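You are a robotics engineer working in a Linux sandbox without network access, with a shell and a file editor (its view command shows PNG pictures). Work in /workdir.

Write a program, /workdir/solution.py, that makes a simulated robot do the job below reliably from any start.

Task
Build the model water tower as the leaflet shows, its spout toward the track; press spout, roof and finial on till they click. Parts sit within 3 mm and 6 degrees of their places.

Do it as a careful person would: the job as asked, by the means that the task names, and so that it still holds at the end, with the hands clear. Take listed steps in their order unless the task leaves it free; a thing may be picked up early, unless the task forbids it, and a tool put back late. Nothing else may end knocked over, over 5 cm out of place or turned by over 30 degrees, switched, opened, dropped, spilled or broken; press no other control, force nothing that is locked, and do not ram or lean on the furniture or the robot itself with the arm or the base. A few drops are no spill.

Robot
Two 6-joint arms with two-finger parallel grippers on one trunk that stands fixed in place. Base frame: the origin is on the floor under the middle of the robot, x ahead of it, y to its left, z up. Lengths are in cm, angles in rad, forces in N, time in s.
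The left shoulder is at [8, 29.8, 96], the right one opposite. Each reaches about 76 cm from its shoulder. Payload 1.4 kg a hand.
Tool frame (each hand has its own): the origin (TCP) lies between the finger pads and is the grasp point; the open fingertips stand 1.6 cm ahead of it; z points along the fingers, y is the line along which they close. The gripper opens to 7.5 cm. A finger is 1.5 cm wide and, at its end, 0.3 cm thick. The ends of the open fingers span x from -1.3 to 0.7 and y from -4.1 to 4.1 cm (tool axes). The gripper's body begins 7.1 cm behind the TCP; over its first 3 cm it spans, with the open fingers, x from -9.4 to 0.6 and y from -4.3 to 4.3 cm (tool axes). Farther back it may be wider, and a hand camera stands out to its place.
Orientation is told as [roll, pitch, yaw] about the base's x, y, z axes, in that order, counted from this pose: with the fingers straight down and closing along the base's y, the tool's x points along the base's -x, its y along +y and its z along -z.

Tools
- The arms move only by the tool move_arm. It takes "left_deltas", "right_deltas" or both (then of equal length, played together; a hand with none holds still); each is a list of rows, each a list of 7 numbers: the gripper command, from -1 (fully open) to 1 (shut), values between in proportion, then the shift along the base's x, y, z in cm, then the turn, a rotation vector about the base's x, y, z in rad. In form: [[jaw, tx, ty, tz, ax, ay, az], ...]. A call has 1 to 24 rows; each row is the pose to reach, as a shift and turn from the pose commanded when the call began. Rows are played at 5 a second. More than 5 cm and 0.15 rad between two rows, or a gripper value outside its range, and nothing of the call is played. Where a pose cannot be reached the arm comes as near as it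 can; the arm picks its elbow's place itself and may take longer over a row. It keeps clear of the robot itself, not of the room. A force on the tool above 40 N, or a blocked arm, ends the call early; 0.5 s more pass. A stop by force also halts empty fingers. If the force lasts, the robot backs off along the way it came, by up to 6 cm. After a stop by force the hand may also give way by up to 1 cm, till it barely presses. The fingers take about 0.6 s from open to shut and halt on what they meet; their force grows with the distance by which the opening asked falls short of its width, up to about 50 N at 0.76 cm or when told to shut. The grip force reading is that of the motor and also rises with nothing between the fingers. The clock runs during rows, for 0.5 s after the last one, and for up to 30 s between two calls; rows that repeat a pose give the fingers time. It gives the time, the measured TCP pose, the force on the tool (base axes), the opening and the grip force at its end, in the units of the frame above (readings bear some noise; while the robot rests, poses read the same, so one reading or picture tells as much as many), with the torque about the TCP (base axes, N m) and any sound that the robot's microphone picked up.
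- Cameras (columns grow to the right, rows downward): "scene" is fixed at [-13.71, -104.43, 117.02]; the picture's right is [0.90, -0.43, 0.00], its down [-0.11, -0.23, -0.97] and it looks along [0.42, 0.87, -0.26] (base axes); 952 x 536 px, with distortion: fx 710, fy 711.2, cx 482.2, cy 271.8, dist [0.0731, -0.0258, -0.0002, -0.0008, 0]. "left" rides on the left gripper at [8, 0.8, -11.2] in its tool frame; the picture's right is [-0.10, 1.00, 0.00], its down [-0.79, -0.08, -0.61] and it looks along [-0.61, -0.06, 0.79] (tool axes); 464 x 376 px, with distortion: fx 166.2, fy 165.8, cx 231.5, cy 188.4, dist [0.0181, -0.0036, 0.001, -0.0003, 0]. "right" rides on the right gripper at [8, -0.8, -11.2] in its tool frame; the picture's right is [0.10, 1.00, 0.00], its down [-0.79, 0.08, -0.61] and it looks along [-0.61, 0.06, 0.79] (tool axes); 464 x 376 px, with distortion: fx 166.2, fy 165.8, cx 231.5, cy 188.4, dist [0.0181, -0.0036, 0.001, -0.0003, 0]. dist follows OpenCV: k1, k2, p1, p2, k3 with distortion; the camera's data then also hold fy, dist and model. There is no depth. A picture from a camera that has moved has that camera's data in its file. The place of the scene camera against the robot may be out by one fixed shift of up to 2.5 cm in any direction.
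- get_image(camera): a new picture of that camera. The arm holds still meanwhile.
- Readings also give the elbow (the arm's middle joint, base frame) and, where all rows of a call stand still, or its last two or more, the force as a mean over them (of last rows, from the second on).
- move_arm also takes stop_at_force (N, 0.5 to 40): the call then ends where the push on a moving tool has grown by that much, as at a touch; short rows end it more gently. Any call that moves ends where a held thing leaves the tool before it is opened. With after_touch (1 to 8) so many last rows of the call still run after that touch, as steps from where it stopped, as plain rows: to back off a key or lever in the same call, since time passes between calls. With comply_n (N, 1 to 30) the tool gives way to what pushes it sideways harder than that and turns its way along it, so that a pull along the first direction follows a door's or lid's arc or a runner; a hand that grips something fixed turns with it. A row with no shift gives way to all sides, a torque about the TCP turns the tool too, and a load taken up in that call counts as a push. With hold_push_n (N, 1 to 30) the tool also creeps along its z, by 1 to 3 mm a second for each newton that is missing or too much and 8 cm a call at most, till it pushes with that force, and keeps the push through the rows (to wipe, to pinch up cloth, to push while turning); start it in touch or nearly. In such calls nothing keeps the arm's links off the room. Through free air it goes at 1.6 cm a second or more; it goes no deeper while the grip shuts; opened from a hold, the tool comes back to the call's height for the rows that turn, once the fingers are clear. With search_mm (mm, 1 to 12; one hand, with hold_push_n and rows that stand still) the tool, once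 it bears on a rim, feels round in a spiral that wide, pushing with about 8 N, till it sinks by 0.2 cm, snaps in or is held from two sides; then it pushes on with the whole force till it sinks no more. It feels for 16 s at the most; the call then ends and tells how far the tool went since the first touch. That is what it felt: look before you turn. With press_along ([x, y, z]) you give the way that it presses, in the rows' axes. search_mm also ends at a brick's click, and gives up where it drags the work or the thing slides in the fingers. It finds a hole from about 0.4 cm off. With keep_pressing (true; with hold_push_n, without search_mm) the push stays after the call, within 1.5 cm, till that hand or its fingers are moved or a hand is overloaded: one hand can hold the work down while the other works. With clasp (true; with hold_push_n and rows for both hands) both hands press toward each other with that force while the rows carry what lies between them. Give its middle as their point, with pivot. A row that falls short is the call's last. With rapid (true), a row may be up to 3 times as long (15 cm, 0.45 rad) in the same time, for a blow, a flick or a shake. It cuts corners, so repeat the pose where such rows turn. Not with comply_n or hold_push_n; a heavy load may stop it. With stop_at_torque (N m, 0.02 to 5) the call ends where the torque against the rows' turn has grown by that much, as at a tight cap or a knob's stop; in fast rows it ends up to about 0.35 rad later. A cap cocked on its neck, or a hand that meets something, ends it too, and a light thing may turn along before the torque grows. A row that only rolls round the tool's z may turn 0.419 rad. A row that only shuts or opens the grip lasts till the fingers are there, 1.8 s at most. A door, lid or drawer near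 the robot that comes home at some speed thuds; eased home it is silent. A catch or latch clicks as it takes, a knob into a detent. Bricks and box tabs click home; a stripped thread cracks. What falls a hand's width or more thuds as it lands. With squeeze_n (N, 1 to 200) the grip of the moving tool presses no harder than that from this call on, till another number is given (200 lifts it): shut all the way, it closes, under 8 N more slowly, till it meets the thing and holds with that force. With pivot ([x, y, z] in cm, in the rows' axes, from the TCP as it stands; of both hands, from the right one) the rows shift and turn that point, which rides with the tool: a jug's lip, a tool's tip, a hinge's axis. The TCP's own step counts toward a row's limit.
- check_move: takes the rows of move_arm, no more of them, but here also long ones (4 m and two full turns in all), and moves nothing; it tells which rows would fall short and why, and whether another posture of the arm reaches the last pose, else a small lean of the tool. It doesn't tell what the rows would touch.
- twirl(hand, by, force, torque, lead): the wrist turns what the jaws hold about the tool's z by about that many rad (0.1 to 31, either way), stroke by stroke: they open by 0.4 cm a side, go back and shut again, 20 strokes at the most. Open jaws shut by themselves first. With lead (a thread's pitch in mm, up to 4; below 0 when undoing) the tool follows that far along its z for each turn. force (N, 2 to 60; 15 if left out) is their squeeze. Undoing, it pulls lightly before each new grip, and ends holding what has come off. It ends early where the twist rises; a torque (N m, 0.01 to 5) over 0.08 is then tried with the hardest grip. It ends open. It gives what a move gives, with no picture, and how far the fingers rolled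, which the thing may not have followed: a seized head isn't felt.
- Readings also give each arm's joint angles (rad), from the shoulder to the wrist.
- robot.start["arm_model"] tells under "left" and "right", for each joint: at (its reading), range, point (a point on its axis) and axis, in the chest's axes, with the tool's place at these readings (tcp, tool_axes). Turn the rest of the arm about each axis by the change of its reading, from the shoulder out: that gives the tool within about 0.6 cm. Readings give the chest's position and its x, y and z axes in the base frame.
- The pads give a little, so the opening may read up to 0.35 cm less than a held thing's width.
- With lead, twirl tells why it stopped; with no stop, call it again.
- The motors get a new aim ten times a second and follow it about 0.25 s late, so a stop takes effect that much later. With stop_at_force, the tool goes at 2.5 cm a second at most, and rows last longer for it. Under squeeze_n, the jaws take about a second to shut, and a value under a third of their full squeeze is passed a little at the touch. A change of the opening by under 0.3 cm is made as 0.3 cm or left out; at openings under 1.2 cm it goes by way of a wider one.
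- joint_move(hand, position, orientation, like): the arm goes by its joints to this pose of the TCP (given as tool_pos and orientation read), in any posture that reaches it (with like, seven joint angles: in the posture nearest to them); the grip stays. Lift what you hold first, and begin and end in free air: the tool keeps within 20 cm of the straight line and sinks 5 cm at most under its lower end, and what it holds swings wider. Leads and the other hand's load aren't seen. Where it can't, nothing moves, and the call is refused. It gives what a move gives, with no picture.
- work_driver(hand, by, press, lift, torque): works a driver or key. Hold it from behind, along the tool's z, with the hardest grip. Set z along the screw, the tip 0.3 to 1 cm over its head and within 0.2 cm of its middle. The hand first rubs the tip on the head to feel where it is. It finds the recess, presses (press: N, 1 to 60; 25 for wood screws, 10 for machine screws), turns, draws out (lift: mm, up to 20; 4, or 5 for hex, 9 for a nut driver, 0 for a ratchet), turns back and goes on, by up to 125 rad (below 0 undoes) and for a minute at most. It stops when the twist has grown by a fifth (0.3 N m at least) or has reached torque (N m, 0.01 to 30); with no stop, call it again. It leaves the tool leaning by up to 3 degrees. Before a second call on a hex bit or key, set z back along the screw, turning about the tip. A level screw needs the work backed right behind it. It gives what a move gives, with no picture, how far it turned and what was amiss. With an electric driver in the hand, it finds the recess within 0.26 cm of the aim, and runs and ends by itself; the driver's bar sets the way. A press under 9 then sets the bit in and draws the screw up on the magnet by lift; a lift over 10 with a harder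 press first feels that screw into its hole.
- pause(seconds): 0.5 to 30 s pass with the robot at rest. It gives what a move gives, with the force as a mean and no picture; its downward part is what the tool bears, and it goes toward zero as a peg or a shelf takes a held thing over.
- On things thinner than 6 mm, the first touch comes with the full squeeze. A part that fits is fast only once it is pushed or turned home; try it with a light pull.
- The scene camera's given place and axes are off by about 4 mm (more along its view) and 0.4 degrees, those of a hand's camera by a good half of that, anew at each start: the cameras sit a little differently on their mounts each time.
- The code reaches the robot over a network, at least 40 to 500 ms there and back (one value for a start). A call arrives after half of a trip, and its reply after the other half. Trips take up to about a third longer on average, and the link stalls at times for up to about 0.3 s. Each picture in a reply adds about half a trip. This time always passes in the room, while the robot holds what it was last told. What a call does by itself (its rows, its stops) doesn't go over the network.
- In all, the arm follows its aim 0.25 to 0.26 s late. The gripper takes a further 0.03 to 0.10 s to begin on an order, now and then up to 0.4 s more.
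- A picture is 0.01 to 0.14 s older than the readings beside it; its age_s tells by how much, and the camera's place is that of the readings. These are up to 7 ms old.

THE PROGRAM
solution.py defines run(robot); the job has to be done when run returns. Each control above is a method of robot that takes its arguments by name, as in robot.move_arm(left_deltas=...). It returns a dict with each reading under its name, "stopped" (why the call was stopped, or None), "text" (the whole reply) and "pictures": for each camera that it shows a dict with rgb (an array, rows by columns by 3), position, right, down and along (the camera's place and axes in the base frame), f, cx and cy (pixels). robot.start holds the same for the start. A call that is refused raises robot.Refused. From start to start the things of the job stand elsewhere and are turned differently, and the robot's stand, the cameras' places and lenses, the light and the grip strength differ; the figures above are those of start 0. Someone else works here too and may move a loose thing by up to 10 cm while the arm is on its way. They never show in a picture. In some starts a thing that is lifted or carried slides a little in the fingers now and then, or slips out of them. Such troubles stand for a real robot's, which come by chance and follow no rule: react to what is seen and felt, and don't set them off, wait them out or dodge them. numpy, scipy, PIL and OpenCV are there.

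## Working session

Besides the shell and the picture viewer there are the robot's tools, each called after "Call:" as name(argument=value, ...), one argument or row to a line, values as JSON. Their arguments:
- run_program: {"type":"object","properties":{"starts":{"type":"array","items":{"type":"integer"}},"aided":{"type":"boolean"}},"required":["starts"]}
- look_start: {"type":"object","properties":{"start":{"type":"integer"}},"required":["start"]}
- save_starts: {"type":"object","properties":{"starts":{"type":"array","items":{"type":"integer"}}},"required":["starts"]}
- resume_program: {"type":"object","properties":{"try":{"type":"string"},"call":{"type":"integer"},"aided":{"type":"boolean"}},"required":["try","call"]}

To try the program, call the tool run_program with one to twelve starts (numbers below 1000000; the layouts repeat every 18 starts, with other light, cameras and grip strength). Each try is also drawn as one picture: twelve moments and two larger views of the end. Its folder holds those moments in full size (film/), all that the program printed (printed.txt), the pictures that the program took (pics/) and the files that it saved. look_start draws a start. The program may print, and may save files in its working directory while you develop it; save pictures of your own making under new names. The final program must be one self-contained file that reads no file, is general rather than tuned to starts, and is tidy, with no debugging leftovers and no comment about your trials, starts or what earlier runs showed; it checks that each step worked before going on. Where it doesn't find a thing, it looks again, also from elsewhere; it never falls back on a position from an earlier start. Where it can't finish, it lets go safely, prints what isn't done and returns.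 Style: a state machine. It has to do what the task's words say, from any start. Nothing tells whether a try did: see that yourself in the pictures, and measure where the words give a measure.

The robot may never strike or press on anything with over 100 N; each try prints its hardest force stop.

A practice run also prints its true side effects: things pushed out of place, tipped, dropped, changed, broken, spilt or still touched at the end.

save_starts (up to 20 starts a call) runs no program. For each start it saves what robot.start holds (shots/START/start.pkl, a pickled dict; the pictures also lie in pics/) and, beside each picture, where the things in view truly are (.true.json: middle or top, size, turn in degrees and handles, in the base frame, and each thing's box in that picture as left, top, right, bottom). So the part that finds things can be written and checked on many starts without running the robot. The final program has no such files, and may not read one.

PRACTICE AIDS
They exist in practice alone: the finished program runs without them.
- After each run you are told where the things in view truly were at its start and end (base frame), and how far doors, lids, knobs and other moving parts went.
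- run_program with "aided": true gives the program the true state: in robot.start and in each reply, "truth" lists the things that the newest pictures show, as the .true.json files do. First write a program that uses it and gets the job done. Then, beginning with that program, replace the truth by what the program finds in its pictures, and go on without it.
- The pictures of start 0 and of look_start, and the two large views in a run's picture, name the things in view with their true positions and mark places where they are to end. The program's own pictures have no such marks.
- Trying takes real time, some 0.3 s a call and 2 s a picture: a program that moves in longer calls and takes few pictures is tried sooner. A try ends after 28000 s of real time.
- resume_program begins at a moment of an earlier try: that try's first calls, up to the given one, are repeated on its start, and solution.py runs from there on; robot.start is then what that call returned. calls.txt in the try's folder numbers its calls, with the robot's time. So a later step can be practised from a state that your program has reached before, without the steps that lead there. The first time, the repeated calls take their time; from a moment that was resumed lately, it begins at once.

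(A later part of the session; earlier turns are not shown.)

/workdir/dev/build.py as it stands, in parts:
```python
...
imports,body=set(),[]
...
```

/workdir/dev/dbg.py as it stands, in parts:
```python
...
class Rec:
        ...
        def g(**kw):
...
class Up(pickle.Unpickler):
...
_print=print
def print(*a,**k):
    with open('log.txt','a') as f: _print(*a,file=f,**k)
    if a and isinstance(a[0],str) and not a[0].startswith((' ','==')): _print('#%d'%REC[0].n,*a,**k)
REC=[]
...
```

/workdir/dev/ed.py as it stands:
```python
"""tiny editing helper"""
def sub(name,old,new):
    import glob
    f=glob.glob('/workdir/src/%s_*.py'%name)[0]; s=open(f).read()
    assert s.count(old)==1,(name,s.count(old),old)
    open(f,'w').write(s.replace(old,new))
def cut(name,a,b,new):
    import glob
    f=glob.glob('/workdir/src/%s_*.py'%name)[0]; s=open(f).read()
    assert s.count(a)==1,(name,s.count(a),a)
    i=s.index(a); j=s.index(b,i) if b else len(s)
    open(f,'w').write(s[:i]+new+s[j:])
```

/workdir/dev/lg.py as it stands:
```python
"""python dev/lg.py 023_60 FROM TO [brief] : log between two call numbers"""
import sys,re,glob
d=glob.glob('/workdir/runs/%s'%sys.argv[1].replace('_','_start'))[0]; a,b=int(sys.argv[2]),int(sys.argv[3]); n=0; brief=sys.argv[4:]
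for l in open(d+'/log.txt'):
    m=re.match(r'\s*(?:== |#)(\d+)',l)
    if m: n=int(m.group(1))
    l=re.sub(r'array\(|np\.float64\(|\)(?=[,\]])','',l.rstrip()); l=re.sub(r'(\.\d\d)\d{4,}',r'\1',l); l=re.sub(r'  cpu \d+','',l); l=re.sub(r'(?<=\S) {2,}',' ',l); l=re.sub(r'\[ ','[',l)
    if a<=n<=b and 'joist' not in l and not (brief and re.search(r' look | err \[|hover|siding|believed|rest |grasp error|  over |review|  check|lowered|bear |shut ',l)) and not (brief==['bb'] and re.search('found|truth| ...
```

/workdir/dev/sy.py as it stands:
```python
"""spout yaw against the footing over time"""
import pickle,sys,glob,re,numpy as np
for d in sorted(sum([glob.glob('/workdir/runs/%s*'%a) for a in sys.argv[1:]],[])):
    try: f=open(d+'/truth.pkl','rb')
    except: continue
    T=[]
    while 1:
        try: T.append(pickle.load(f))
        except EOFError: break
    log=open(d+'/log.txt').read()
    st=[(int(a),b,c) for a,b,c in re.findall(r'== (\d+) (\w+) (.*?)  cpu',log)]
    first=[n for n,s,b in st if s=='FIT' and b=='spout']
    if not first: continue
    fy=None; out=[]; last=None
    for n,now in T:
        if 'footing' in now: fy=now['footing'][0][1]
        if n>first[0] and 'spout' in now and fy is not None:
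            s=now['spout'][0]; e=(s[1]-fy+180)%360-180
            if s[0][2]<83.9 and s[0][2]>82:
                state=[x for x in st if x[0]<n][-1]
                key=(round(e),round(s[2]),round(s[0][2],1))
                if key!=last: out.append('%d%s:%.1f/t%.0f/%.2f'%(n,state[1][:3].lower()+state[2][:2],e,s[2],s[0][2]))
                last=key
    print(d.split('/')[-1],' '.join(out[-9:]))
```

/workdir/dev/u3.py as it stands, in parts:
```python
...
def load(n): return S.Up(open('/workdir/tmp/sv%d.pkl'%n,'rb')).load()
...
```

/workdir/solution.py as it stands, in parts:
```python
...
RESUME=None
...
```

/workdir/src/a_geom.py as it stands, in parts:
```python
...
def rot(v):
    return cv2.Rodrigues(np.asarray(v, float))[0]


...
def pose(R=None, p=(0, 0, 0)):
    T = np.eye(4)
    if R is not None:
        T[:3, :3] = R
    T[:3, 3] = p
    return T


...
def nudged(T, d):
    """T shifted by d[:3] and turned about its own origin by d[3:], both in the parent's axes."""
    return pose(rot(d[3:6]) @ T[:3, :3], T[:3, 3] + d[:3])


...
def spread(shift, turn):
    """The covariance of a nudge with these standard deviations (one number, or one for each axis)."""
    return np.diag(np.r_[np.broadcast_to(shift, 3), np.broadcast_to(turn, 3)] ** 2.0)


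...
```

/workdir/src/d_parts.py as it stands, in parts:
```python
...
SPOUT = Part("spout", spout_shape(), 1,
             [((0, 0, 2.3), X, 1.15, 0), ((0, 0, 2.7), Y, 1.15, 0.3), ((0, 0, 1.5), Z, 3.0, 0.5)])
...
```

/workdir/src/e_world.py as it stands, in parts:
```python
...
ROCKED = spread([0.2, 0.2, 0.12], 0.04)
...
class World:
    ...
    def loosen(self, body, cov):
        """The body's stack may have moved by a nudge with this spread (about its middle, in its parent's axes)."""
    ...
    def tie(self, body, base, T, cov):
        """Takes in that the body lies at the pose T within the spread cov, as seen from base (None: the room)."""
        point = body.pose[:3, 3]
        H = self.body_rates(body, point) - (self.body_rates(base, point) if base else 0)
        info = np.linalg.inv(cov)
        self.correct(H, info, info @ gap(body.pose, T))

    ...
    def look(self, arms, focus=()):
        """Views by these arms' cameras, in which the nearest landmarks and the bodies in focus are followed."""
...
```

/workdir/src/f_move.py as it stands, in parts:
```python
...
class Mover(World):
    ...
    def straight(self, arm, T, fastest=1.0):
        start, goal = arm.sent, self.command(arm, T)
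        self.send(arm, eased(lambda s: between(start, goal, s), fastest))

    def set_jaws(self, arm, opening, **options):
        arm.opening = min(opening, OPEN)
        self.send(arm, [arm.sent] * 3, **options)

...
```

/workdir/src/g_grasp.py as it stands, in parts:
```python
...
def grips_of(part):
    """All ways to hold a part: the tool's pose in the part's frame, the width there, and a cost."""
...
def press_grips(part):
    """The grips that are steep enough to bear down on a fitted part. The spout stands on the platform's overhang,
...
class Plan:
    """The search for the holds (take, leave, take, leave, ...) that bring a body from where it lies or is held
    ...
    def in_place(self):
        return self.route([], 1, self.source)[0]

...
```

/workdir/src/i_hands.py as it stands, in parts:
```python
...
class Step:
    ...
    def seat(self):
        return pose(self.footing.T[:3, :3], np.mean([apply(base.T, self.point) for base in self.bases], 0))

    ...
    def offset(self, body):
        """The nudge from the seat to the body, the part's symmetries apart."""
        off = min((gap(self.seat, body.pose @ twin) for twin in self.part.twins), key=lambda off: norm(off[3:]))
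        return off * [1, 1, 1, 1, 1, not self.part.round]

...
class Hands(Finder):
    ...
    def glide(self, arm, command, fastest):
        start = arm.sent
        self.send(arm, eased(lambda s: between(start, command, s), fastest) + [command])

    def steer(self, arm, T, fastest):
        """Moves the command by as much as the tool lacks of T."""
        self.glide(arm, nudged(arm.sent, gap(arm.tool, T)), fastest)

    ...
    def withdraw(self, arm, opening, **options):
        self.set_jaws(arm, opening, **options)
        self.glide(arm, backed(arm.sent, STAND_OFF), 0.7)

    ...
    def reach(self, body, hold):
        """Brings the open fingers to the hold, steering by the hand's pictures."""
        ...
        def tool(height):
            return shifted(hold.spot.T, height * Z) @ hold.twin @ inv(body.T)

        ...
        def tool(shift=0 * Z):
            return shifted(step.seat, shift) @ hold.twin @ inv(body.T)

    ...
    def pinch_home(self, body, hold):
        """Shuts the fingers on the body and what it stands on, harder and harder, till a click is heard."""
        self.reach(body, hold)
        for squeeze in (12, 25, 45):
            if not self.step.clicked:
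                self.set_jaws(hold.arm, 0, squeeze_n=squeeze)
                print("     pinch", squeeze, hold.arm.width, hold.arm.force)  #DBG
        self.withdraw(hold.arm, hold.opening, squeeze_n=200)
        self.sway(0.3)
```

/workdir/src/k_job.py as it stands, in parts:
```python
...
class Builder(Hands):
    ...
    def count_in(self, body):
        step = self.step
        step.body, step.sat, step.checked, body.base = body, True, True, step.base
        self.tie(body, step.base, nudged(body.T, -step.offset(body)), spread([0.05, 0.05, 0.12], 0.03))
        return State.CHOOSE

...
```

```bash
cd /workdir && sed -i 's/out\[-9:\]/out[:int(__import__("os").environ.get("N",14))]/' dev/sy.py && python dev/sy.py 035 034 029 02[0-8] | cut -c1-420; grep -n "spout" runs/035_start108/log.txt | grep "==" ; grep -n "spout" runs/035_start109/log.txt | grep "=="
```

```text
022_start0 271fitsp:0.0/t1/83.70 277fitsp:-1.0/t0/83.40 279fitsp:0.0/t0/83.40 280fitsp:0.0/t0/83.30 283fitsp:0.0/t0/83.00 289fitsp:0.0/t0/82.90 296relsp:-1.0/t5/82.70 314presp:-1.0/t4/82.70 315presp:-1.0/t4/82.60 316presp:-1.0/t0/82.60 354fitta:-2.0/t0/82.70 355fitta:-2.0/t0/82.60 397fitro:-2.0/t0/82.70 398fitro:-2.0/t1/82.80
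022_start3 265fitsp:1.0/t2/83.80 268fitsp:1.0/t2/83.50 271fitsp:1.0/t2/83.40 274fitsp:1.0/t2/83.20 277fitsp:1.0/t2/83.00 280fitsp:1.0/t2/82.90 286fitsp:1.0/t2/82.70 293relsp:-3.0/t6/82.70 308presp:-3.0/t5/82.60 310presp:-3.0/t5/82.50 316presp:-2.0/t4/82.50 317presp:-3.0/t2/82.50 318presp:-3.0/t3/82.40 319presp:-3.0/t4/82.40
022_start4 345fitsp:0.0/t0/83.50 348fitsp:0.0/t0/83.40 351fitsp:0.0/t0/83.30 354fitsp:0.0/t0/83.20 357fitsp:0.0/t0/83.10 360fitsp:0.0/t0/83.00 363fitsp:0.0/t1/82.90 366fitsp:0.0/t1/82.70 371relsp:-1.0/t1/82.70 373relsp:-1.0/t6/82.70 384presp:0.0/t1/82.90 386presp:0.0/t0/82.60 430fitta:0.0/t1/82.60 431relta:0.0/t0/82.60
022_start7 283fitsp:1.0/t1/83.70 289fitsp:1.0/t1/83.40 292fitsp:1.0/t1/83.30 295fitsp:0.0/t1/83.80 298fitsp:0.0/t2/83.50 301fitsp:0.0/t2/83.30 304fitsp:0.0/t2/83.20 307fitsp:0.0/t2/83.10 310fitsp:0.0/t2/83.00 313fitsp:0.0/t2/82.80 316fitsp:0.0/t1/82.70 324relsp:0.0/t5/82.70 340presp:0.0/t5/82.60 341presp:0.0/t6/82.50
023_start55 440fitsp:143.0/t90/83.70 450fitsp:-1.0/t2/83.70 456fitsp:-1.0/t2/83.20 459fitsp:-1.0/t1/83.80 462fitsp:0.0/t1/83.80 465fitsp:0.0/t1/83.50 468fitsp:0.0/t1/83.40 471fitsp:0.0/t1/83.30 474fitsp:0.0/t1/83.10 480fitsp:0.0/t1/82.90 487relsp:-5.0/t4/82.70 503presp:-5.0/t4/82.60 504presp:-5.0/t0/82.60 553fitta:-5.0/t0/82.70
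023_start60 378fitsp:0.0/t0/83.70 381fitsp:0.0/t0/83.50 384fitsp:0.0/t0/83.40 387fitsp:0.0/t0/83.30 393fitsp:0.0/t0/83.20 396fitsp:0.0/t0/82.90 402fitsp:0.0/t0/82.80 427presp:0.0/t1/83.00 428presp:0.0/t0/82.90 429presp:0.0/t0/82.60
023_start62 317fitsp:79.0/t90/83.60 330fitsp:0.0/t1/83.70 333fitsp:0.0/t1/83.50 336fitsp:1.0/t1/83.30 339fitsp:1.0/t1/83.20 342fitsp:1.0/t1/83.10 345fitsp:1.0/t1/83.00 348fitsp:1.0/t1/82.90 351fitsp:1.0/t1/82.70 358relsp:-4.0/t5/82.70 376presp:-4.0/t0/82.90 377presp:-4.0/t0/82.80 378presp:-4.0/t0/82.60 471prero:-4.0/t0/82.70
023_start64 441fitsp:-1.0/t2/83.40 447fitsp:-1.0/t1/83.70 450fitsp:-1.0/t1/83.40 453fitsp:-1.0/t1/83.60 456fitsp:-1.0/t1/83.40 462fitsp:-1.0/t1/83.50 465fitsp:-1.0/t2/83.80 468fitsp:-1.0/t2/83.40 471fitsp:-1.0/t1/83.10 474fitsp:-1.0/t1/83.00 480fitsp:-1.0/t1/82.80 483fitsp:-1.0/t1/82.70 490relsp:2.0/t6/82.70 503presp:0.0/t1/82.80
023_start69 1399fitsp:-1.0/t1/83.60 1402fitsp:-2.0/t1/83.70 1405fitsp:-2.0/t1/83.50 1408fitsp:-2.0/t1/83.30 1411fitsp:-2.0/t1/83.20 1414fitsp:-2.0/t1/83.10 1417fitsp:-2.0/t1/82.90 1420fitsp:-2.0/t1/82.70 1427relsp:-2.0/t4/82.70 1440presp:-1.0/t2/82.90 1441presp:0.0/t1/82.70 1442presp:0.0/t0/82.60 1488fitta:0.0/t0/82.70 1492relta:0.0/t0/82.60
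028_start16 400fitsp:1.0/t0/83.70 403fitsp:1.0/t1/83.70 406fitsp:1.0/t1/83.50 409fitsp:1.0/t1/83.30 412fitsp:1.0/t1/83.70 415fitsp:1.0/t1/83.50 418fitsp:1.0/t1/83.30 421fitsp:1.0/t1/83.20 424fitsp:1.0/t1/83.10 427fitsp:1.0/t1/83.00 430fitsp:1.0/t1/82.90 437relsp:4.0/t0/82.80 450presp:2.0/t1/82.80 451presp:2.0/t1/82.70
028_start62 318fitsp:60.0/t90/83.30 331fitsp:0.0/t2/83.80 334fitsp:0.0/t2/83.50 337fitsp:0.0/t2/83.30 340fitsp:0.0/t2/83.20 343fitsp:0.0/t2/83.10 346fitsp:0.0/t2/82.90 349fitsp:0.0/t2/82.70 356relsp:-1.0/t7/82.60 357relsp:3.0/t5/82.70 371presp:2.0/t4/82.60 372presp:4.0/t0/82.60 412fitta:3.0/t0/82.60 414fitta:4.0/t0/82.60
028_start69 379fitsp:0.0/t2/83.50 382fitsp:0.0/t3/83.70 385fitsp:0.0/t2/83.70 389fitsp:0.0/t2/83.60 391fitsp:0.0/t2/83.40 397fitsp:0.0/t2/83.30 400fitsp:0.0/t2/83.10 403fitsp:0.0/t2/83.00 409fitsp:0.0/t2/82.70 416relsp:2.0/t4/82.70 417relsp:2.0/t0/82.80 427presp:-3.0/t4/82.70 428presp:-3.0/t3/82.70 429presp:-3.0/t0/82.60
029_start11 317fitsp:-1.0/t1/83.80 320fitsp:0.0/t1/83.70 323fitsp:0.0/t1/83.50 326fitsp:0.0/t1/83.30 329fitsp:0.0/t1/83.10 335fitsp:0.0/t1/82.90 338fitsp:0.0/t1/82.80 345relsp:0.0/t0/82.80 359presp:-1.0/t2/82.80 360presp:0.0/t2/82.70 361presp:-1.0/t0/82.60 405fitta:0.0/t0/82.60 460fitro:-1.0/t0/82.60 461fitro:0.0/t0/82.60
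029_start12 434fitsp:108.0/t90/82.60 448fitsp:1.0/t2/83.80 454fitsp:1.0/t2/83.40 457fitsp:1.0/t2/83.80 460fitsp:1.0/t2/83.40 463fitsp:1.0/t2/83.20 466fitsp:1.0/t2/83.10 469fitsp:1.0/t2/83.00 472fitsp:1.0/t2/82.80 478relsp:1.0/t1/82.80 479relsp:5.0/t5/82.70 495presp:-3.0/t0/82.80 496presp:-3.0/t0/82.60 550relta:-3.0/t0/82.70
029_start14 637fitsp:0.0/t2/83.80 640fitsp:0.0/t2/83.60 643fitsp:0.0/t2/83.50 646fitsp:0.0/t2/83.40 649fitsp:0.0/t2/83.30 655fitsp:0.0/t2/83.00 661fitsp:0.0/t2/82.90 663fitsp:0.0/t2/82.80 664fitsp:0.0/t2/82.70 670relsp:0.0/t2/82.60 673relsp:-1.0/t2/82.50 677relsp:5.0/t5/82.70 696presp:1.0/t4/82.70 697presp:1.0/t4/82.60
029_start17 357fitsp:-1.0/t2/83.70 360fitsp:-1.0/t2/83.50 363fitsp:-1.0/t2/83.40 366fitsp:-1.0/t2/83.20 369fitsp:-1.0/t2/83.10 372fitsp:-1.0/t2/83.00 375fitsp:-1.0/t2/82.80 382relsp:-1.0/t3/82.70 399presp:-1.0/t2/82.80 400presp:-1.0/t3/82.70 401presp:-1.0/t0/82.60 442fitta:-1.0/t1/82.60 443relta:-1.0/t0/82.60 540takfi:-1.0/t0/82.70
029_start59 400fitsp:0.0/t1/83.40 403fitsp:0.0/t1/83.80 406fitsp:0.0/t1/83.10 412fitsp:0.0/t1/82.80 420fitsp:0.0/t1/82.70 437relsp:-6.0/t0/82.80 452presp:-1.0/t1/82.80 453presp:-1.0/t0/82.60 493fitta:0.0/t0/82.70 494fitta:0.0/t0/82.60 505fitta:0.0/t0/82.70 513relta:0.0/t0/82.60 592relro:0.0/t0/82.70 595relro:0.0/t1/82.70
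029_start60 479fitsp:0.0/t0/83.80 482fitsp:0.0/t0/83.60 484fitsp:0.0/t0/83.50 485fitsp:0.0/t1/83.60 488fitsp:0.0/t1/83.70 491fitsp:0.0/t1/83.50 494fitsp:1.0/t1/83.30 497fitsp:1.0/t1/83.10 500fitsp:0.0/t1/83.00 503fitsp:0.0/t1/82.80 506fitsp:0.0/t1/82.70 509relsp:1.0/t1/82.70 513relsp:0.0/t6/82.60 529presp:0.0/t6/82.50
029_start9 384fitsp:1.0/t3/83.80 387fitsp:1.0/t2/83.70 390fitsp:1.0/t2/83.50 393fitsp:1.0/t2/83.30 396fitsp:1.0/t2/83.10 399fitsp:1.0/t3/82.90 402fitsp:1.0/t3/82.80 409relsp:2.0/t3/82.70 424presp:2.0/t4/82.70 425presp:2.0/t4/82.60 426presp:2.0/t0/82.60 525relro:2.0/t1/82.70 529relro:2.0/t0/82.60 597relfi:2.0/t1/82.70
034_start12 355fitsp:1.0/t1/83.80 361fitsp:1.0/t1/83.40 364fitsp:1.0/t1/83.20 367fitsp:1.0/t1/83.10 370fitsp:1.0/t1/83.00 373fitsp:1.0/t1/82.80 380relsp:1.0/t0/82.80 398presp:0.0/t2/82.70 399presp:0.0/t3/82.60 400presp:0.0/t0/82.60 488fitro:0.0/t0/82.70 492relro:0.0/t0/82.60 498relro:0.0/t0/82.70 499relro:0.0/t0/82.60
034_start23 290fitsp:1.0/t2/83.70 293fitsp:1.0/t2/83.80 296fitsp:1.0/t2/83.40 299fitsp:1.0/t2/83.20 302fitsp:1.0/t2/83.10 305fitsp:1.0/t2/83.00 308fitsp:1.0/t2/82.80 315relsp:1.0/t6/82.70 316relsp:2.0/t6/82.70 334presp:1.0/t2/82.80 335presp:1.0/t0/82.60 431relro:1.0/t1/82.70 433relro:1.0/t0/82.70 434relro:1.0/t0/82.60
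034_start59 352fitsp:1.0/t4/83.60 355fitsp:2.0/t4/83.40 358fitsp:1.0/t5/83.70 361fitsp:2.0/t4/83.70 364fitsp:2.0/t4/83.30 367fitsp:2.0/t4/83.20 370fitsp:2.0/t4/83.00 373fitsp:2.0/t4/82.90 376fitsp:2.0/t4/82.80 383relsp:-1.0/t5/82.70 400presp:0.0/t5/82.60 402presp:0.0/t0/82.60 509relro:-1.0/t1/82.70 515relro:-1.0/t0/82.70
035_start108 285fitsp:0.0/t1/83.70 288fitsp:0.0/t1/83.50 291fitsp:0.0/t1/83.20 294fitsp:0.0/t1/83.10 297fitsp:0.0/t1/83.00 300fitsp:0.0/t1/82.80 306fitsp:0.0/t1/82.70 309fitsp:0.0/t1/82.60 312relsp:0.0/t1/82.70 315relsp:0.0/t1/82.60 319relsp:-8.0/t0/82.80 320relsp:-7.0/t0/82.80 336presp:-6.0/t0/82.80 337presp:-6.0/t1/82.70
035_start109 269fitsp:2.0/t1/83.80 272fitsp:2.0/t1/83.50 275fitsp:2.0/t1/83.40 278fitsp:2.0/t1/83.70 281fitsp:2.0/t1/83.50 284fitsp:2.0/t1/83.40 287fitsp:2.0/t2/83.80 290fitsp:2.0/t2/83.40 293fitsp:2.0/t2/83.20 296fitsp:2.0/t2/83.10 302fitsp:2.0/t2/82.90 305fitsp:2.0/t2/82.80 308fitsp:2.0/t2/82.70 314relsp:2.0/t2/82.80
035_start116 320fitsp:0.0/t1/83.40 326fitsp:0.0/t1/83.60 329fitsp:0.0/t1/83.50 335fitsp:0.0/t1/83.40 338fitsp:0.0/t1/83.30 341fitsp:0.0/t2/83.80 344fitsp:0.0/t2/83.40 347fitsp:0.0/t2/83.30 350fitsp:0.0/t2/83.10 353fitsp:0.0/t2/83.00 356fitsp:0.0/t2/82.90 359fitsp:0.0/t2/82.70 362relsp:0.0/t2/82.80 365relsp:0.0/t2/82.90
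035_start118 313fitsp:-1.0/t1/83.80 316fitsp:-1.0/t1/83.70 319fitsp:-1.0/t1/83.50 322fitsp:-1.0/t1/83.30 328fitsp:-1.0/t1/83.10 334fitsp:-1.0/t1/82.90 341relsp:1.0/t3/82.70 360presp:1.0/t1/82.90 362presp:1.0/t0/82.60 456prero:1.0/t0/82.70 457relro:1.0/t1/82.70 461relro:1.0/t0/82.60 502fitfi:1.0/t1/82.60 504fitfi:1.0/t0/82.60
035_start121 361fitsp:0.0/t1/83.60 364fitsp:0.0/t1/83.70 367fitsp:0.0/t1/83.50 370fitsp:0.0/t1/83.30 373fitsp:0.0/t1/83.20 376fitsp:0.0/t1/83.00 379fitsp:0.0/t1/82.80 389relsp:1.0/t0/82.80 404presp:1.0/t1/82.70 406presp:1.0/t0/82.60
254:== 222 INSPECT spout  cpu 74
261:== 227 PLAN spout  cpu 76
264:== 227 TAKE spout  cpu 95
281:== 241 PLAN spout  cpu 95
283:== 241 SET_DOWN spout  cpu 109
289:== 252 CHOOSE spout  cpu 110
291:== 252 INSPECT spout  cpu 110
298:== 259 PLAN spout  cpu 111
301:== 259 TAKE spout  cpu 119
312:== 271 PLAN spout  cpu 120
314:== 271 FIT spout  cpu 120
362:== 311 RELEASE spout  cpu 124
371:== 320 CHECK spout  cpu 124
376:== 322 CHOOSE spout  cpu 124
378:== 322 REGRIP spout  cpu 124
380:== 322 PRESS spout  cpu 124
394:== 339 CHECK spout  cpu 125
407:== 350 CHOOSE spout  cpu 127
239:== 209 INSPECT spout  cpu 87
246:== 216 PLAN spout  cpu 89
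249:== 216 TAKE spout  cpu 101
260:== 226 PLAN spout  cpu 101
262:== 226 SET_DOWN spout  cpu 112
268:== 236 CHOOSE spout  cpu 112
270:== 236 INSPECT spout  cpu 112
277:== 240 PLAN spout  cpu 114
280:== 240 TAKE spout  cpu 118
298:== 256 PLAN spout  cpu 119
300:== 256 FIT spout  cpu 119
366:== 310 RELEASE spout  cpu 124
375:== 319 CHECK spout  cpu 124
380:== 321 CHOOSE spout  cpu 125
382:== 321 REGRIP spout  cpu 125
384:== 321 PRESS spout  cpu 125
398:== 334 CHECK spout  cpu 125
409:== 343 CHOOSE spout  cpu 127
```

```bash
cd /workdir && for r in 035_start108 035_start109 028_start62 029_start12 028_start69 035_start116 034_start59 029_start9; do echo $r; awk '/^== /{on=($3=="CHECK"&&$4=="spout"); if(on)print $0} on&&/check/' runs/$r/log.txt; done; python dev/lg.py 035_108 311 350
```

```text
035_start108
== 320 CHECK spout  cpu 124
  check [-0.099 -0.014  0.189  0.     0.047 -0.066] lean 0.17
== 339 CHECK spout  cpu 125
  check [ 0.183 -0.105 -0.049  0.014  0.024 -0.098] lean 0.20
  check [ 0.039  0.115 -0.163 -0.022  0.049 -0.12 ] lean 0.15
  check [-0.043 -0.123 -0.056 -0.016  0.023 -0.118] lean 0.10
  check [ 0.071  0.167 -0.15   0.     0.012 -0.099] lean 0.11
035_start109
== 319 CHECK spout  cpu 124
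  check [ 0.022 -0.002  0.179 -0.026  0.048  0.074] lean 0.11
== 334 CHECK spout  cpu 125
  check [-0.037 -0.034  0.283 -0.017  0.031  0.066] lean 0.12
  check [ 0.005 -0.008  0.09   0.007 -0.029  0.107] lean 0.14
  check [ 0.04  -0.025  0.048 -0.023 -0.029  0.061] lean 0.14
028_start62
== 357 CHECK spout  cpu 118
  check [-0.027 -0.007  0.209  0.061 -0.033  0.085] lean -0.01
== 373 CHECK spout  cpu 119
  check [-0.02  -0.024 -0.002 -0.01  -0.     0.091] lean 0.01
029_start12
== 480 CHECK spout  cpu 145
  check [ 0.028 -0.032  0.166  0.038 -0.055  0.043] lean 0.08
== 497 CHECK spout  cpu 146
  check [ 0.449 -0.107 -0.148  0.012 -0.033  0.002] lean -0.02
  check [ 0.014  0.105 -0.03  -0.021  0.008 -0.1  ] lean 0.09
  check [ 0.039 -0.108 -0.135 -0.003  0.025 -0.053] lean 0.09
028_start69
== 417 CHECK spout  cpu 159
  check [-0.049  0.037  0.138  0.005  0.011  0.039] lean 0.09
== 430 CHECK spout  cpu 160
  check [ 0.033 -0.036  0.011 -0.023  0.027 -0.035] lean 0.05
035_start116
== 367 CHECK spout  cpu 131
  check [-0.062 -0.09   0.23  -0.061 -0.067 -0.034] lean 0.10
== 383 CHECK spout  cpu 132
  check [ 0.035  0.059 -0.024 -0.011  0.011  0.019] lean 0.04
  check [-0.048 -0.045  0.013 -0.017  0.018  0.043] lean 0.09
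034_start59
== 384 CHECK spout  cpu 151
  check [-0.09   0.039  0.172 -0.046  0.035  0.004] lean 0.01
== 403 CHECK spout  cpu 153
  check [-0.095  0.027  0.     0.039  0.043 -0.004] lean 0.03
029_start9
== 410 CHECK spout  cpu 113
  check [ 0.005  0.032  0.172 -0.028  0.003  0.021] lean -0.02
== 427 CHECK spout  cpu 114
  check [ 0.018  0.008  0.065 -0.008 -0.004  0.094] lean 0.05
   #311 look r foo[0.60/113] atform[0.85/77] spout[0.48/51]
         ('platform', 1, 11.2, 153, 0.7, 0.73, 0.37, 'TAKEN') spout err [0.08 -0.16 0.04] y0 t1
     over 0.89 sunk 0.63 tipped 0.128 [2.4 1.1 0.2]
== 311 RELEASE spout
   #313 look l foo[0.55/228] atform[0.56/81 s9]
   #314 look r foo[0.55/94] atform[0.75/77]
         atform err [0.07 -0.05 0.01] y0 t2
  lean 0.28
   #316 look l foo[0.57/227] atform[0.66/74]
   #317 look r foo[0.63/109] atform[0.86/77]
         ('platform', 1, 68.5, 144, 0.32, 0.76, 0.36, 'TAKEN') atform err [0.17 -0.04 -0.07] y0 t7
  lean 0.13
== 320 CHECK spout
   #321 look l foo[0.58/227] atform[0.67/87 s13] spout[0.59/38 s10]
   #322 look r foo[0.68/144] atform[0.70/76] spout[0.55/53 s12]
         ('platform', 1, 68.9, 174, 0.26, 0.69, 0.27, 'TAKEN') spout err [0.13 -0.21 -0.04] y-7 t0
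  check [-0.099 -0.014 0.189 0. 0.047 -0.066] lean 0.17
== 322 CHOOSE spout
      truth [53.1 12.9 82.8] (-88.0, 0) est [52.844 12.794 82.71 ] -84 2
== 322 REGRIP spout
   plan [('left', [53.8, 12.8, 82.5], [0.88, 0.09, -0.47], 4.09, 5.79)]
== 322 PRESS spout
   #329 look l foo[0.48/224 s16] spout[0.62/44]
         ('spout', 1, 6.1, 46, 0.47, 0.62, 0.28, 'TAKEN') spout err [0.41 -0.22 -0.18] y-7 t0
   #331 look l foo[0.54/226] spout[0.62/52]
         spout err [0.48 -0.23 -0.28] y-7 t0
   #333 look l foo[0.58/207] spout[0.62/60]
         spout err [0.42 -0.21 -0.29] y-7 t0
  grasp error [-0.111 0.034 -0.048 0.005 -0.005 -0.004]
   #335 look l foo[0.59/219] spout[0.59/60]
         spout err [0.41 -0.21 -0.3 ] y-7 t0
  grasp error [-0.035 -0.017 0.087 0. -0.003 0.004]
     pinch 12 3.97 [-0.7 -0.1 0.4]
   #337 TEXT heard: snap
     pinch 25 3.84 [-0.3 -0.2 -0.1]
== 339 CHECK spout
   #340 look l foo[0.58/234 s15] atform[0.58/82] spout[0.67/48]
         spout err [0.4 -0.24 -0.16] y-6 t0
  check [0.183 -0.105 -0.049 0.014 0.024 -0.098] lean 0.20
   #343 look l foo[0.59/195] tre[0.62/85] atform[0.56/96] spout[0.59/45]
         ('spout', 1, 4.8, 52, 0.51, 0.59, 0.35, 'TAKEN') spout err [0.24 0.09 -0.19] y-6 t0
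  check [0.039 0.115 -0.163 -0.022 0.049 -0.12 ] lean 0.15
   #346 look l foo[0.52/107 s11] tre[0.85/191 s12] atform[0.67/114] spout[0.68/62]
         spout err [0.07 -0.16 -0.09] y-6 t0
  check [-0.043 -0.123 -0.056 -0.016 0.023 -0.118] lean 0.10
   #350 look l foo[0.67/151] tre[0.72/38] atform[0.68/114] spout[0.60/46]
         spout err [0.17 0.08 -0.2 ] y-6 t0
  check [0.071 0.167 -0.15 0. 0.012 -0.099] lean 0.11
== 350 CHOOSE spout
      truth [53.1 12.9 82.6] (-87.0, 0) est [52.771 12.947 82.509] -86 1
== 350 INSPECT tank
```

```bash
cd /workdir && cat > dev/exp4.py <<'E'

def run(robot):
    w,state=Up(open(RESUME,'rb')).load(); rec=w.arms[0].robot; rec._r=robot; rec.start=robot.start; rec.world=w; REC.append(rec)
    step=w.steps[4]; body=step.body; w.step,w.body=step,body
    def tr(tag): _print(tag,rec.n,'spout',rec.all['spout'][0][:3],'plat',rec.all['platform'][0][:3],'foot',rec.all['footing'][0][1],'est',step.offset(body))
    grips=[g for g in grips_of(SPOUT) if abs(g[0][2,1])<.5]
    hold=Plan(w,body,grips,0*Z).in_place()[0]; arm=hold.arm
    _print(arm.name,hold.tool.round(2),hold.grip.round(2))
    w.reach(body,hold); tr('reached')
    off=step.offset(body)
    c=body.T[:3,3]
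    def turn(a): 
        R=pose(None,c)@pose(rot(a*Z))@pose(None,-c); w.glide(arm,R@arm.sent,0.2)
    w.set_jaws(arm,0,squeeze_n=15); w.look([arm],[w.platform]); tr('shut15')
    w.set_jaws(arm,0,squeeze_n=200); w.look([arm],[w.platform]); tr('shut')
    for i in range(3):
        turn(0.05); w.look([arm],[w.platform]); tr('turned %d'%i); _print(arm.force,rec.last[-400:] if i==2 else '')
    w.withdraw(arm,hold.opening); w.look([arm],[w.platform,body]); tr('released')
E
python dev/build.py 035_start108@350 exp=exp4
```

```text
(no output)
```

Call:
resume_program(
  try="035_start108",
  call=350,
  aided=true,
)

```text
start 108: the program ran to its end; ended at 530 s after 23 calls; force stops 0; side effects: none; picture: runs/036_start108/film.png
truly, at the start (base frame, cm): water tower footing middle [56.7, 13.3, 73.0], turned -81.0 degrees; frost casing middle [36.3, -27.0, 73.0], turned -117.0 degrees; trestle bent middle [42.5, -8.5, 76.6], turned -90.0 degrees; trestle bent middle [52.5, -8.5, 76.6], turned -90.0 degrees; tank platform middle [42.0, 38.1, 74.2], turned -98.0 degrees; water tank middle [51.0, 43.3, 75.1], turned -146.0 degrees; tower ladder middle [52.5, -18.5, 79.2], turned -90.0 degrees; water spout middle [53.1, 29.2, 73.2], turned -66.0 degrees; tank roof middle [37.9, 26.2, 74.3], turned 69.0 degrees; roof finial middle [51.3, 37.0, 73.2], turned 170.0 degrees; tank parts rack middle [47.5, 36.6, 72.8], turned -84.0 degrees; trestle parts rack middle [47.5, -13.0, 72.8], turned -90.0 degrees
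truly, at the end (base frame, cm): water tower footing middle [56.7, 13.3, 73.0], turned -81.0 degrees; frost casing middle [58.5, 13.6, 76.7], turned -172.0 degrees; trestle bent middle [60.5, 13.9, 77.0], turned -81.0 degrees; trestle bent middle [56.4, 13.2, 77.0], turned -81.0 degrees; tank platform middle [57.7, 13.4, 81.0], turned -80.0 degrees; water tank middle [51.0, 43.3, 75.1], turned -146.0 degrees; tower ladder middle [52.5, -18.5, 79.2], turned -90.0 degrees; water spout middle [53.1, 12.8, 82.6], turned -86.0 degrees; tank roof middle [37.9, 26.2, 74.3], turned 69.0 degrees; roof finial middle [51.2, 37.1, 73.2], turned 154.0 degrees; water tower leaflet middle [79.4, 8.5, 85.3], turned -96.0 degrees; tank parts rack middle [47.5, 36.6, 72.8], turned -84.0 degrees; trestle parts rack middle [47.5, -13.0, 72.8], turned -90.0 degrees
left [[-0.95 -0.08  0.29 54.14]
 [-0.08  1.    0.01 13.07]
 [-0.29 -0.01 -0.96 83.79]
 [ 0.    0.    0.    1.  ]] [[ 0.   -1.    0.    0.  ]
 [-0.95 -0.    0.31 -0.19]
 [-0.31 -0.   -0.95  2.87]
 [ 0.    0.    0.    1.  ]]
reached 360 spout (array([53.1, 12.9, 82.6]), -87.0, 0) plat (array([57.8, 13.5, 81. ]), -81.0, 0) foot -81.0 est [-0.019 -0.015 -0.004 -0.01   0.016 -0.102]
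shut15 362 spout (array([53.1, 13. , 82.6]), -88.0, 0) plat (array([57.8, 13.5, 81.1]), -82.0, 0) foot -81.0 est [-0.025 -0.023  0.003 -0.009  0.016 -0.101]
shut 364 spout (array([53.1, 13. , 82.6]), -88.0, 0) plat (array([57.8, 13.5, 81.1]), -82.0, 0) foot -81.0 est [-0.031 -0.033  0.01  -0.009  0.016 -0.101]
turned 0 366 spout (array([53.1, 12.9, 82.7]), -85.0, 0) plat (array([57.8, 13.6, 81.1]), -79.0, 0) foot -81.0 est [-0.033 -0.034  0.01  -0.01   0.013 -0.063]
[-4.1  1.3  0. ] 
turned 1 368 spout (array([53.1, 12.8, 82.7]), -84.0, 1) plat (array([57.7, 13.5, 81.1]), -78.0, 1) foot -81.0 est [-0.033 -0.035  0.01  -0.012  0.012 -0.054]
[-8.1  2.3 -0.5] 
turned 2 370 spout (array([53.1, 12.6, 82.7]), -83.0, 0) plat (array([57.7, 13.5, 81.1]), -78.0, 0) foot -81.0 est [-0.034 -0.035  0.01  -0.012  0.011 -0.048]
[-3.1  1.   1.1] taken
released 373 spout (array([53.1, 12.8, 82.6]), -86.0, 0) plat (array([57.7, 13.4, 81. ]), -80.0, 0) foot -81.0 est [-0.035 -0.03   0.013 -0.002  0.016 -0.088]
```

```bash
cd /workdir && grep -h -B1 -A1 "heard: snap" runs/03[45]*/log.txt runs/029*/log.txt | grep pinch | awk '{print $2}' | tr '\n' ' '; cat > dev/exp4.py <<'E'

def run(robot):
    w,state=Up(open(RESUME,'rb')).load(); rec=w.arms[0].robot; rec._r=robot; rec.start=robot.start; rec.world=w; REC.append(rec)
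    step=w.steps[4]; body=step.body; w.step,w.body=step,body
    def tr(tag):
        s,p=rec.all['spout'][0],rec.all['platform'][0]
        _print(tag,rec.n,'spout %.0f t%.0f z%.1f'%(s[1]-rec.all['footing'][0][1],s[2],s[0][2]),'plat %.0f t%.0f'%(p[1]-rec.all['footing'][0][1],p[2]),'est %.1f'%np.degrees(step.offset(body)[5]),'sd %.1f'%np.degrees(np.sqrt(w.cov[body.slot[5],body.slot[5]])))
    grips=[g for g in grips_of(SPOUT) if abs(g[0][0,1])>.5]
    for twist in (0,0,5,0,-5,0,5,0):
        hold=Plan(w,body,grips,0*Z).in_place()[0]; arm=hold.arm
        w.reach(body,hold); tr('reached')
        want=pose(rot(np.radians(twist)*Z)@step.seat[:3,:3],body.T[:3,3])@hold.grip
        w.steer(arm,want,0.3)
        w.set_jaws(arm,0,squeeze_n=5); w.look([arm],[w.platform]); tr(' shut %d'%twist)
        w.withdraw(arm,hold.opening,squeeze_n=200); w.loosen(body,ROCKED); w.loosen(w.platform,spread(.05,.01)); w.look([arm],[w.platform,body]); tr(' released')
E
python dev/build.py 035_start108@322 exp=exp4
```

```text
12 25 12 25 12 25 12 25 12 25 12 25 12 25 12 25 12 12 25 12 25 12 12 25 12 25 
```

Call:
resume_program(
  try="035_start108",
  call=322,
  aided=true,
)

```text
start 108: the program ran to its end; ended at 577 s after 120 calls; force stops 0; side effects: none; picture: runs/037_start108/film.png
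truly, at the start (base frame, cm): water tower footing middle [56.7, 13.3, 73.0], turned -81.0 degrees; frost casing middle [36.3, -27.0, 73.0], turned -117.0 degrees; trestle bent middle [42.5, -8.5, 76.6], turned -90.0 degrees; trestle bent middle [52.5, -8.5, 76.6], turned -90.0 degrees; tank platform middle [42.0, 38.1, 74.2], turned -98.0 degrees; water tank middle [51.0, 43.3, 75.1], turned -146.0 degrees; tower ladder middle [52.5, -18.5, 79.2], turned -90.0 degrees; water spout middle [53.1, 29.2, 73.2], turned -66.0 degrees; tank roof middle [37.9, 26.2, 74.3], turned 69.0 degrees; roof finial middle [51.3, 37.0, 73.2], turned 170.0 degrees; tank parts rack middle [47.5, 36.6, 72.8], turned -84.0 degrees; trestle parts rack middle [47.5, -13.0, 72.8], turned -90.0 degrees
truly, at the end (base frame, cm): water tower footing middle [56.7, 13.3, 73.0], turned -81.0 degrees; frost casing middle [58.5, 13.6, 76.7], turned -172.0 degrees; trestle bent middle [60.5, 13.9, 77.0], turned -82.0 degrees; trestle bent middle [56.4, 13.3, 77.0], turned -82.0 degrees; tank platform middle [57.7, 13.4, 81.0], turned -82.0 degrees; water tank middle [51.0, 43.3, 75.1], turned -146.0 degrees; tower ladder middle [52.5, -18.5, 79.2], turned -90.0 degrees; water spout middle [53.0, 12.9, 82.7], turned -85.0 degrees; tank roof middle [37.9, 26.2, 74.3], turned 69.0 degrees; roof finial middle [51.2, 37.1, 73.2], turned 154.0 degrees; water tower leaflet middle [79.4, 8.5, 85.3], turned -96.0 degrees; tank parts rack middle [47.5, 36.6, 72.8], turned -84.0 degrees; trestle parts rack middle [47.5, -13.0, 72.8], turned -90.0 degrees
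reached 332 spout -7 t0 z82.8 plat 0 t0 est -4.6 sd 0.4
 shut 0 335 spout 0 t1 z82.7 plat -2 t1 est -6.2 sd 0.6
 released 338 spout -1 t0 z82.8 plat -2 t0 est -2.3 sd 0.8
reached 348 spout -1 t0 z82.8 plat -2 t0 est -1.9 sd 0.3
 shut 0 351 spout -1 t1 z82.7 plat -2 t5 est -2.0 sd 0.6
 released 354 spout -2 t6 z82.7 plat -2 t0 est -2.1 sd 0.8
reached 360 spout -2 t6 z82.7 plat -2 t0 est -2.3 sd 0.4
 shut 5 363 spout 5 t3 z82.7 plat -2 t1 est -2.3 sd 0.4
 released 366 spout 5 t0 z82.8 plat -2 t0 est 3.4 sd 0.8
reached 372 spout 5 t0 z82.8 plat -2 t0 est 3.5 sd 0.4
 shut 0 375 spout -1 t1 z82.8 plat -2 t1 est 3.5 sd 0.4
 released 378 spout -3 t6 z82.7 plat -1 t0 est -3.3 sd 0.8
reached 389 spout -3 t6 z82.7 plat -1 t0 est -3.6 sd 0.4
 shut -5 392 spout -6 t4 z82.5 plat -1 t5 est -2.6 sd 0.6
 released 395 spout 5 t0 z82.8 plat -1 t0 est -2.9 sd 0.8
reached 404 spout 5 t0 z82.8 plat -1 t0 est 4.5 sd 0.5
 shut 0 407 spout 0 t3 z82.7 plat -3 t1 est 4.5 sd 0.5
 released 410 spout -6 t0 z82.8 plat -2 t0 est -2.6 sd 0.8
reached 420 spout -6 t0 z82.8 plat -2 t0 est -4.8 sd 0.4
 shut 5 423 spout 4 t2 z82.7 plat -3 t1 est -4.8 sd 0.3
 released 426 spout 2 t5 z82.7 plat -1 t0 est -5.6 sd 1.1
reached 436 spout 2 t5 z82.7 plat -1 t0 est 1.2 sd 0.4
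 shut 0 439 spout -1 t4 z82.8 plat -1 t0 est 1.2 sd 0.4
 released 442 spout -4 t6 z82.7 plat -1 t0 est -1.9 sd 0.8
```

```bash
cd /workdir && cat > dev/exp4.py <<'E'

def run(robot):
    w,state=Up(open(RESUME,'rb')).load(); rec=w.arms[0].robot; rec._r=robot; rec.start=robot.start; rec.world=w; REC.append(rec)
    step=w.steps[4]; body=step.body; w.step,w.body=step,body
    def tr(tag):
        s,p=rec.all['spout'][0],rec.all['platform'][0]
        _print(tag,rec.n,'spout %.0f t%.0f z%.1f'%(s[1]-rec.all['footing'][0][1],s[2],s[0][2]),'plat %.0f t%.0f'%(p[1]-rec.all['footing'][0][1],p[2]),'est %.1f'%np.degrees(step.offset(body)[5]),'sd %.1f'%np.degrees(np.sqrt(w.cov[body.slot[5],body.slot[5]])),step.clicked)
    hold=Plan(w,body,press_grips(SPOUT),0*Z).in_place()[0]; arm=hold.arm
    _print(hold.grip.round(2))
    w.reach(body,hold); tr('reached')
    for twist in (0,0,10,0,-10,0,10,0,-10,0):
        want=pose(rot(np.radians(twist)*Z)@step.seat[:3,:3],body.T[:3,3])@hold.grip
        w.steer(arm,want,0.3)
        w.set_jaws(arm,0,squeeze_n=4); w.loosen(body,ROCKED); w.loosen(w.platform,spread(.05,.01)); w.look([arm],[w.platform,body]); tr(' shut %d'%twist)
        if step.clicked: break
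        w.set_jaws(arm,hold.opening); w.loosen(body,ROCKED); w.loosen(w.platform,spread(.05,.01)); w.look([arm],[w.platform,body]); tr('     open')
E
python dev/build.py 035_start108@322 exp=exp4
```

```text
(no output)
```

Call:
resume_program(
  try="035_start108",
  call=322,
  aided=true,
)

```text
start 108: the program ran to its end; ended at 568 s after 63 calls; force stops 0; side effects: none; picture: runs/038_start108/film.png
truly, at the start (base frame, cm): water tower footing middle [56.7, 13.3, 73.0], turned -81.0 degrees; frost casing middle [36.3, -27.0, 73.0], turned -117.0 degrees; trestle bent middle [42.5, -8.5, 76.6], turned -90.0 degrees; trestle bent middle [52.5, -8.5, 76.6], turned -90.0 degrees; tank platform middle [42.0, 38.1, 74.2], turned -98.0 degrees; water tank middle [51.0, 43.3, 75.1], turned -146.0 degrees; tower ladder middle [52.5, -18.5, 79.2], turned -90.0 degrees; water spout middle [53.1, 29.2, 73.2], turned -66.0 degrees; tank roof middle [37.9, 26.2, 74.3], turned 69.0 degrees; roof finial middle [51.3, 37.0, 73.2], turned 170.0 degrees; tank parts rack middle [47.5, 36.6, 72.8], turned -84.0 degrees; trestle parts rack middle [47.5, -13.0, 72.8], turned -90.0 degrees
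truly, at the end (base frame, cm): water tower footing middle [56.7, 13.3, 73.0], turned -81.0 degrees; frost casing middle [58.5, 13.6, 76.7], turned -172.0 degrees; trestle bent middle [60.5, 13.9, 77.0], turned -81.0 degrees; trestle bent middle [56.4, 13.3, 77.0], turned -82.0 degrees; tank platform middle [57.7, 13.4, 81.0], turned -82.0 degrees; water tank middle [51.0, 43.3, 75.1], turned -146.0 degrees; tower ladder middle [52.5, -18.5, 79.2], turned -90.0 degrees; water spout middle [53.1, 12.6, 82.7], turned -78.0 degrees; tank roof middle [37.9, 26.2, 74.3], turned 69.0 degrees; roof finial middle [51.2, 37.1, 73.2], turned 154.0 degrees; water tower leaflet middle [79.4, 8.5, 85.3], turned -96.0 degrees; tank parts rack middle [47.5, 36.6, 72.8], turned -84.0 degrees; trestle parts rack middle [47.5, -13.0, 72.8], turned -90.0 degrees
[[-1.    0.    0.    0.05]
 [ 0.    0.43  0.9  -0.53]
 [ 0.    0.9  -0.43  1.36]
 [ 0.    0.    0.    1.  ]]
reached 335 spout -7 t0 z82.8 plat 0 t0 est -6.2 sd 0.5 False
 shut 0 338 spout -5 t0 z82.8 plat 0 t1 est -4.9 sd 0.8 False
     open 340 spout 0 t6 z82.7 plat 0 t0 est 0.3 sd 0.9 False
 shut 0 343 spout 0 t1 z82.9 plat 0 t1 est 1.0 sd 0.8 False
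     open 345 spout 3 t6 z82.7 plat 0 t0 est 3.5 sd 0.9 False
 shut 10 348 spout 0 t1 z82.9 plat 0 t4 est 0.5 sd 0.7 False
     open 350 spout 2 t6 z82.7 plat 0 t0 est -5.1 sd 0.7 False
 shut 0 353 spout 2 t3 z82.6 plat 0 t2 est -5.8 sd 0.9 False
     open 355 spout -4 t0 z82.8 plat 0 t0 est -10.8 sd 0.7 False
 shut -10 358 spout -3 t5 z82.6 plat 0 t2 est -12.7 sd 0.9 False
     open 360 spout 2 t0 z82.8 plat 0 t0 est -13.7 sd 1.9 False
 shut 0 363 spout 1 t2 z83.0 plat 0 t2 est -12.0 sd 0.7 False
     open 365 spout 3 t6 z82.7 plat 0 t0 est -12.7 sd 1.7 False
 shut 10 368 spout -2 t2 z83.0 plat 0 t2 est -8.7 sd 0.7 False
     open 370 spout 3 t6 z82.7 plat 0 t0 est -5.1 sd 0.7 False
 shut 0 373 spout 0 t8 z82.5 plat 0 t2 est -7.8 sd 0.8 False
     open 375 spout 3 t0 z82.8 plat 0 t0 est -3.5 sd 0.8 False
 shut -10 378 spout -2 t5 z82.6 plat 0 t2 est -1.7 sd 0.9 False
     open 380 spout 1 t0 z82.8 plat 0 t0 est 2.0 sd 0.9 False
 shut 0 383 spout 0 t2 z83.0 plat 0 t2 est 1.4 sd 0.9 False
     open 385 spout 3 t5 z82.7 plat -1 t0 est 4.0 sd 0.9 False
```

```bash
cd /workdir/dev && cat > t1.py <<'E'
from ed import *
sub('i','''        """Shuts the fingers on the body and what it stands on, harder and harder, till a click is heard."""
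        self.reach(body, hold)
''','''        """Shuts the fingers on the body and what it stands on, harder and harder, till a click is heard.
        The click fixes its turn on the peg: while that is askew it only gets a light pinch, which shakes it straight."""
        self.reach(body, hold)
        for _ in range(4):
            print("     askew %.3f" % self.step.offset(body)[5])  #DBG
            if abs(self.step.offset(body)[5]) < 0.05 or self.step.clicked:
                break
            self.set_jaws(hold.arm, 0, squeeze_n=4)
            self.withdraw(hold.arm, hold.opening, squeeze_n=200)
            self.loosen(body, spread(0.08, 0.06))
            self.reach(body, hold)
''')
sub('k','''        self.tie(body, step.base, nudged(body.T, -step.offset(body)), spread([0.05, 0.05, 0.12], 0.03))
''','''        play = spread([0.05, 0.05, 0.12], 0.1 if body.part is SPOUT else 0.03)
        self.tie(body, step.base, nudged(body.T, -step.offset(body)), play)
''')
E
python t1.py; cd ..; python dev/pk.py 035 | grep -v "pecks 1 " ; python dev/lg.py 035_118 505 650 | grep -v "look \|over " | cut -c1-170
```

```text
035_start108 366 tank l 0.38,-0.14,-0.91 pecks 2 hov 2 calls 26 RELE [ 0.11 0.09 -0.01]
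035_start108 420 roof l 0.36,-0.14,-0.92 pecks 2 hov 3 calls 27 PRES [ 0.21 0.11 -0.08]
035_start108 570 ladder l 0.15,-0.94,-0.3 pecks 3 hov 3 calls 31 RELE [0.07 0.23 0.02]
035_start109 256 spout l -0.22,-0.93,-0.29 pecks 3 hov 3 calls 54 RELE [ 0.06 0.03 -0.06]
035_start116 133 bent r 0.16,0.07,-0.98 pecks 2 hov 2 calls 27 RELE [-0.04 -0.01 -0.06]
035_start116 305 spout r -0.33,0.85,-0.42 pecks 3 hov 4 calls 56 RELE [ 0.02 0. -0. ]
035_start116 645 ladder l 0.38,-0.87,-0.31 pecks 4 hov 5 calls 39 RELE [-0.09 0.26 0.01]
035_start118 44 casing r 0.28,0.43,-0.86 pecks 2 hov 2 calls 25 RELE [ 0.06 -0.14 -0.01]
035_start118 131 bent r 0.33,0.48,-0.81 pecks 3 hov 3 calls 33 RELE [ 0.05 -0.12 -0.06]
035_start118 483 finial l 0.98,0.2,0.03 pecks 12 hov 14 calls 113 RECO [0.41 0.14 0.18]
035_start118 604 finial l 0.19,-0.98,0.05 pecks 0 hov 0 calls 9 RECO 
035_start118 625 finial l 0.19,-0.98,0.06 pecks 2 hov 2 calls 25 RELE [-0.08 0.05 0.12]
035_start118 752 ladder l 0.8,-0.56,-0.2 pecks 3 hov 5 calls 38 RELE [-0.11 0.08 0.11]
035_start121 536 finial l 0.09,-0.19,-0.98 pecks 2 hov 2 calls 24 PRES [0.02 0.11 0. ]
035_start121 601 ladder l -0.09,-0.95,-0.3 pecks 4 hov 7 calls 49 RELE [0.03 0.22 0.07]
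frost casing [1, 1, 1, 2, 1]
bent [1, 1, 1, 1, 2, 1, 1, 3, 1, 1]
platform [1, 1, 1, 1, 1]
spout [1, 3, 3, 1, 1]
tank [2, 1, 1, 1, 1]
roof [2, 1, 1, 1, 1]
finial [1, 1, 1, 12, 2, 2]
ladder [3, 1, 4, 3, 4]
         finial err [0.4 0.2 0.16] y59 t1
         finial err [0.33 0.16 0.17] y59 t1
         finial err [0.27 0.19 0.15] y59 t1
         finial err [0.24 0.1 0.23] y59 t1
         finial err [0.32 0.12 0.19] y59 t1
         finial err [0.33 0.15 0.2 ] y59 t2
         finial err [0.31 0.23 0.27] y59 t2
         finial err [0.29 0.14 0.19] y59 t2
         finial err [0.29 0.15 0.2 ] y59 t2
         finial err [0.28 0.23 0.2 ] y59 t2
         finial err [0.26 0.19 0.28] y59 t2
         finial err [0.24 0.19 0.23] y58 t2
         finial err [0.26 0.19 0.29] y59 t2
         finial err [0.3 0.22 0.32] y59 t2
         finial err [0.27 0.18 0.23] y59 t2
         finial err [0.28 0.14 0.31] y59 t2
         finial err [0.33 0.17 0.24] y58 t2
         finial err [0.32 0.2 0.23] y58 t2
         finial err [0.34 0.19 0.28] y58 t2
      miss [-0.005 -0.181 0.375 -0.017 -0.016 -0.007]
fit: the finial does not go in
== 596 RECOVER finial
== 596 CHOOSE finial
== 596 CHECK roof
         roof err [-0.17 0.13 -0.17] y-23 t0
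  check [0.03 0.033 -0.022 -0.002 0.005 -0. ] lean 0.12
== 598 CHOOSE roof
      truth [52.2 1.3 87.2] (-57.0, 0) est [52.206 1.307 87.041] 41 0
== 598 EXAMINE finial
      believed 9 finial [52.479 1.869 95.482] [-0.998 0.019 0.053] 0.75/15 0.00/0! 0.00/0!
      found 12 finial [52.299 1.828 95.353] [-0.998 0.006 0.056] 0.77/18 0.00/0! 0.00/0!
      found 11 finial [52.237 1.82 95.321] [-0.999 0.005 0.045] 0.73/18 0.00/0! 0.00/0!
== 604 PLAN finial
   plan [('left', [51.1, 1.6, 94.8], [0.98, 0.2 , 0.05], 1.21, None, ('left', [51.9, 2.7, 88.8], [0.19, -0.98, 0.05], 1.21, 2.91] 3.04
== 604 FIT finial
         ('roof', 1, 6.5, 124, 0.62, 0.64, 0.2, 'TAKEN') finial err [-0.11 -0.05 0.05] y-32 t1
         finial err [-0.08 -0.01 0.06] y-32 t1
fit: the plan for the left hand is out of date
== 613 RECOVER finial
== 615 CHOOSE finial
== 615 EXAMINE finial
      believed 15 finial [52.891 2.403 95.354] [-0.998 0.014 0.061] 0.74/18 0.61/11 0.77/4!
      found 15 finial [52.891 2.403 95.354] [-0.998 0.014 0.061] 0.74/18 0.61/11 0.77/4!
      found 12 finial [52.945 2.463 95.358] [-0.995 0.048 -0.084] 0.62/18 0.68/7 0.72/4!
== 625 PLAN finial
   plan [('left', [51.8, 2.2, 94.9], [0.99, 0.12, 0.04], 1.21, None, ('left', [52. , 2.3, 89.1], [0.19, -0.98, 0.06], 1.21, 2.91] 2.63
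== 625 FIT finial
         finial err [-0.07 -0.06 0.15] y-32 t2
         finial err [-0.14 0.06 0.11] y-31 t1
         finial err [-0.11 -0.02 0.17] y-32 t1
         finial err [-0.08 0.05 0.12] y-31 t1
         finial err [-0.11 -0.02 0.19] y-31 t1
     home sunk 0.47 [-2. 1.1 1.5] 89.09 [89.63]
== 650 RELEASE finial
```

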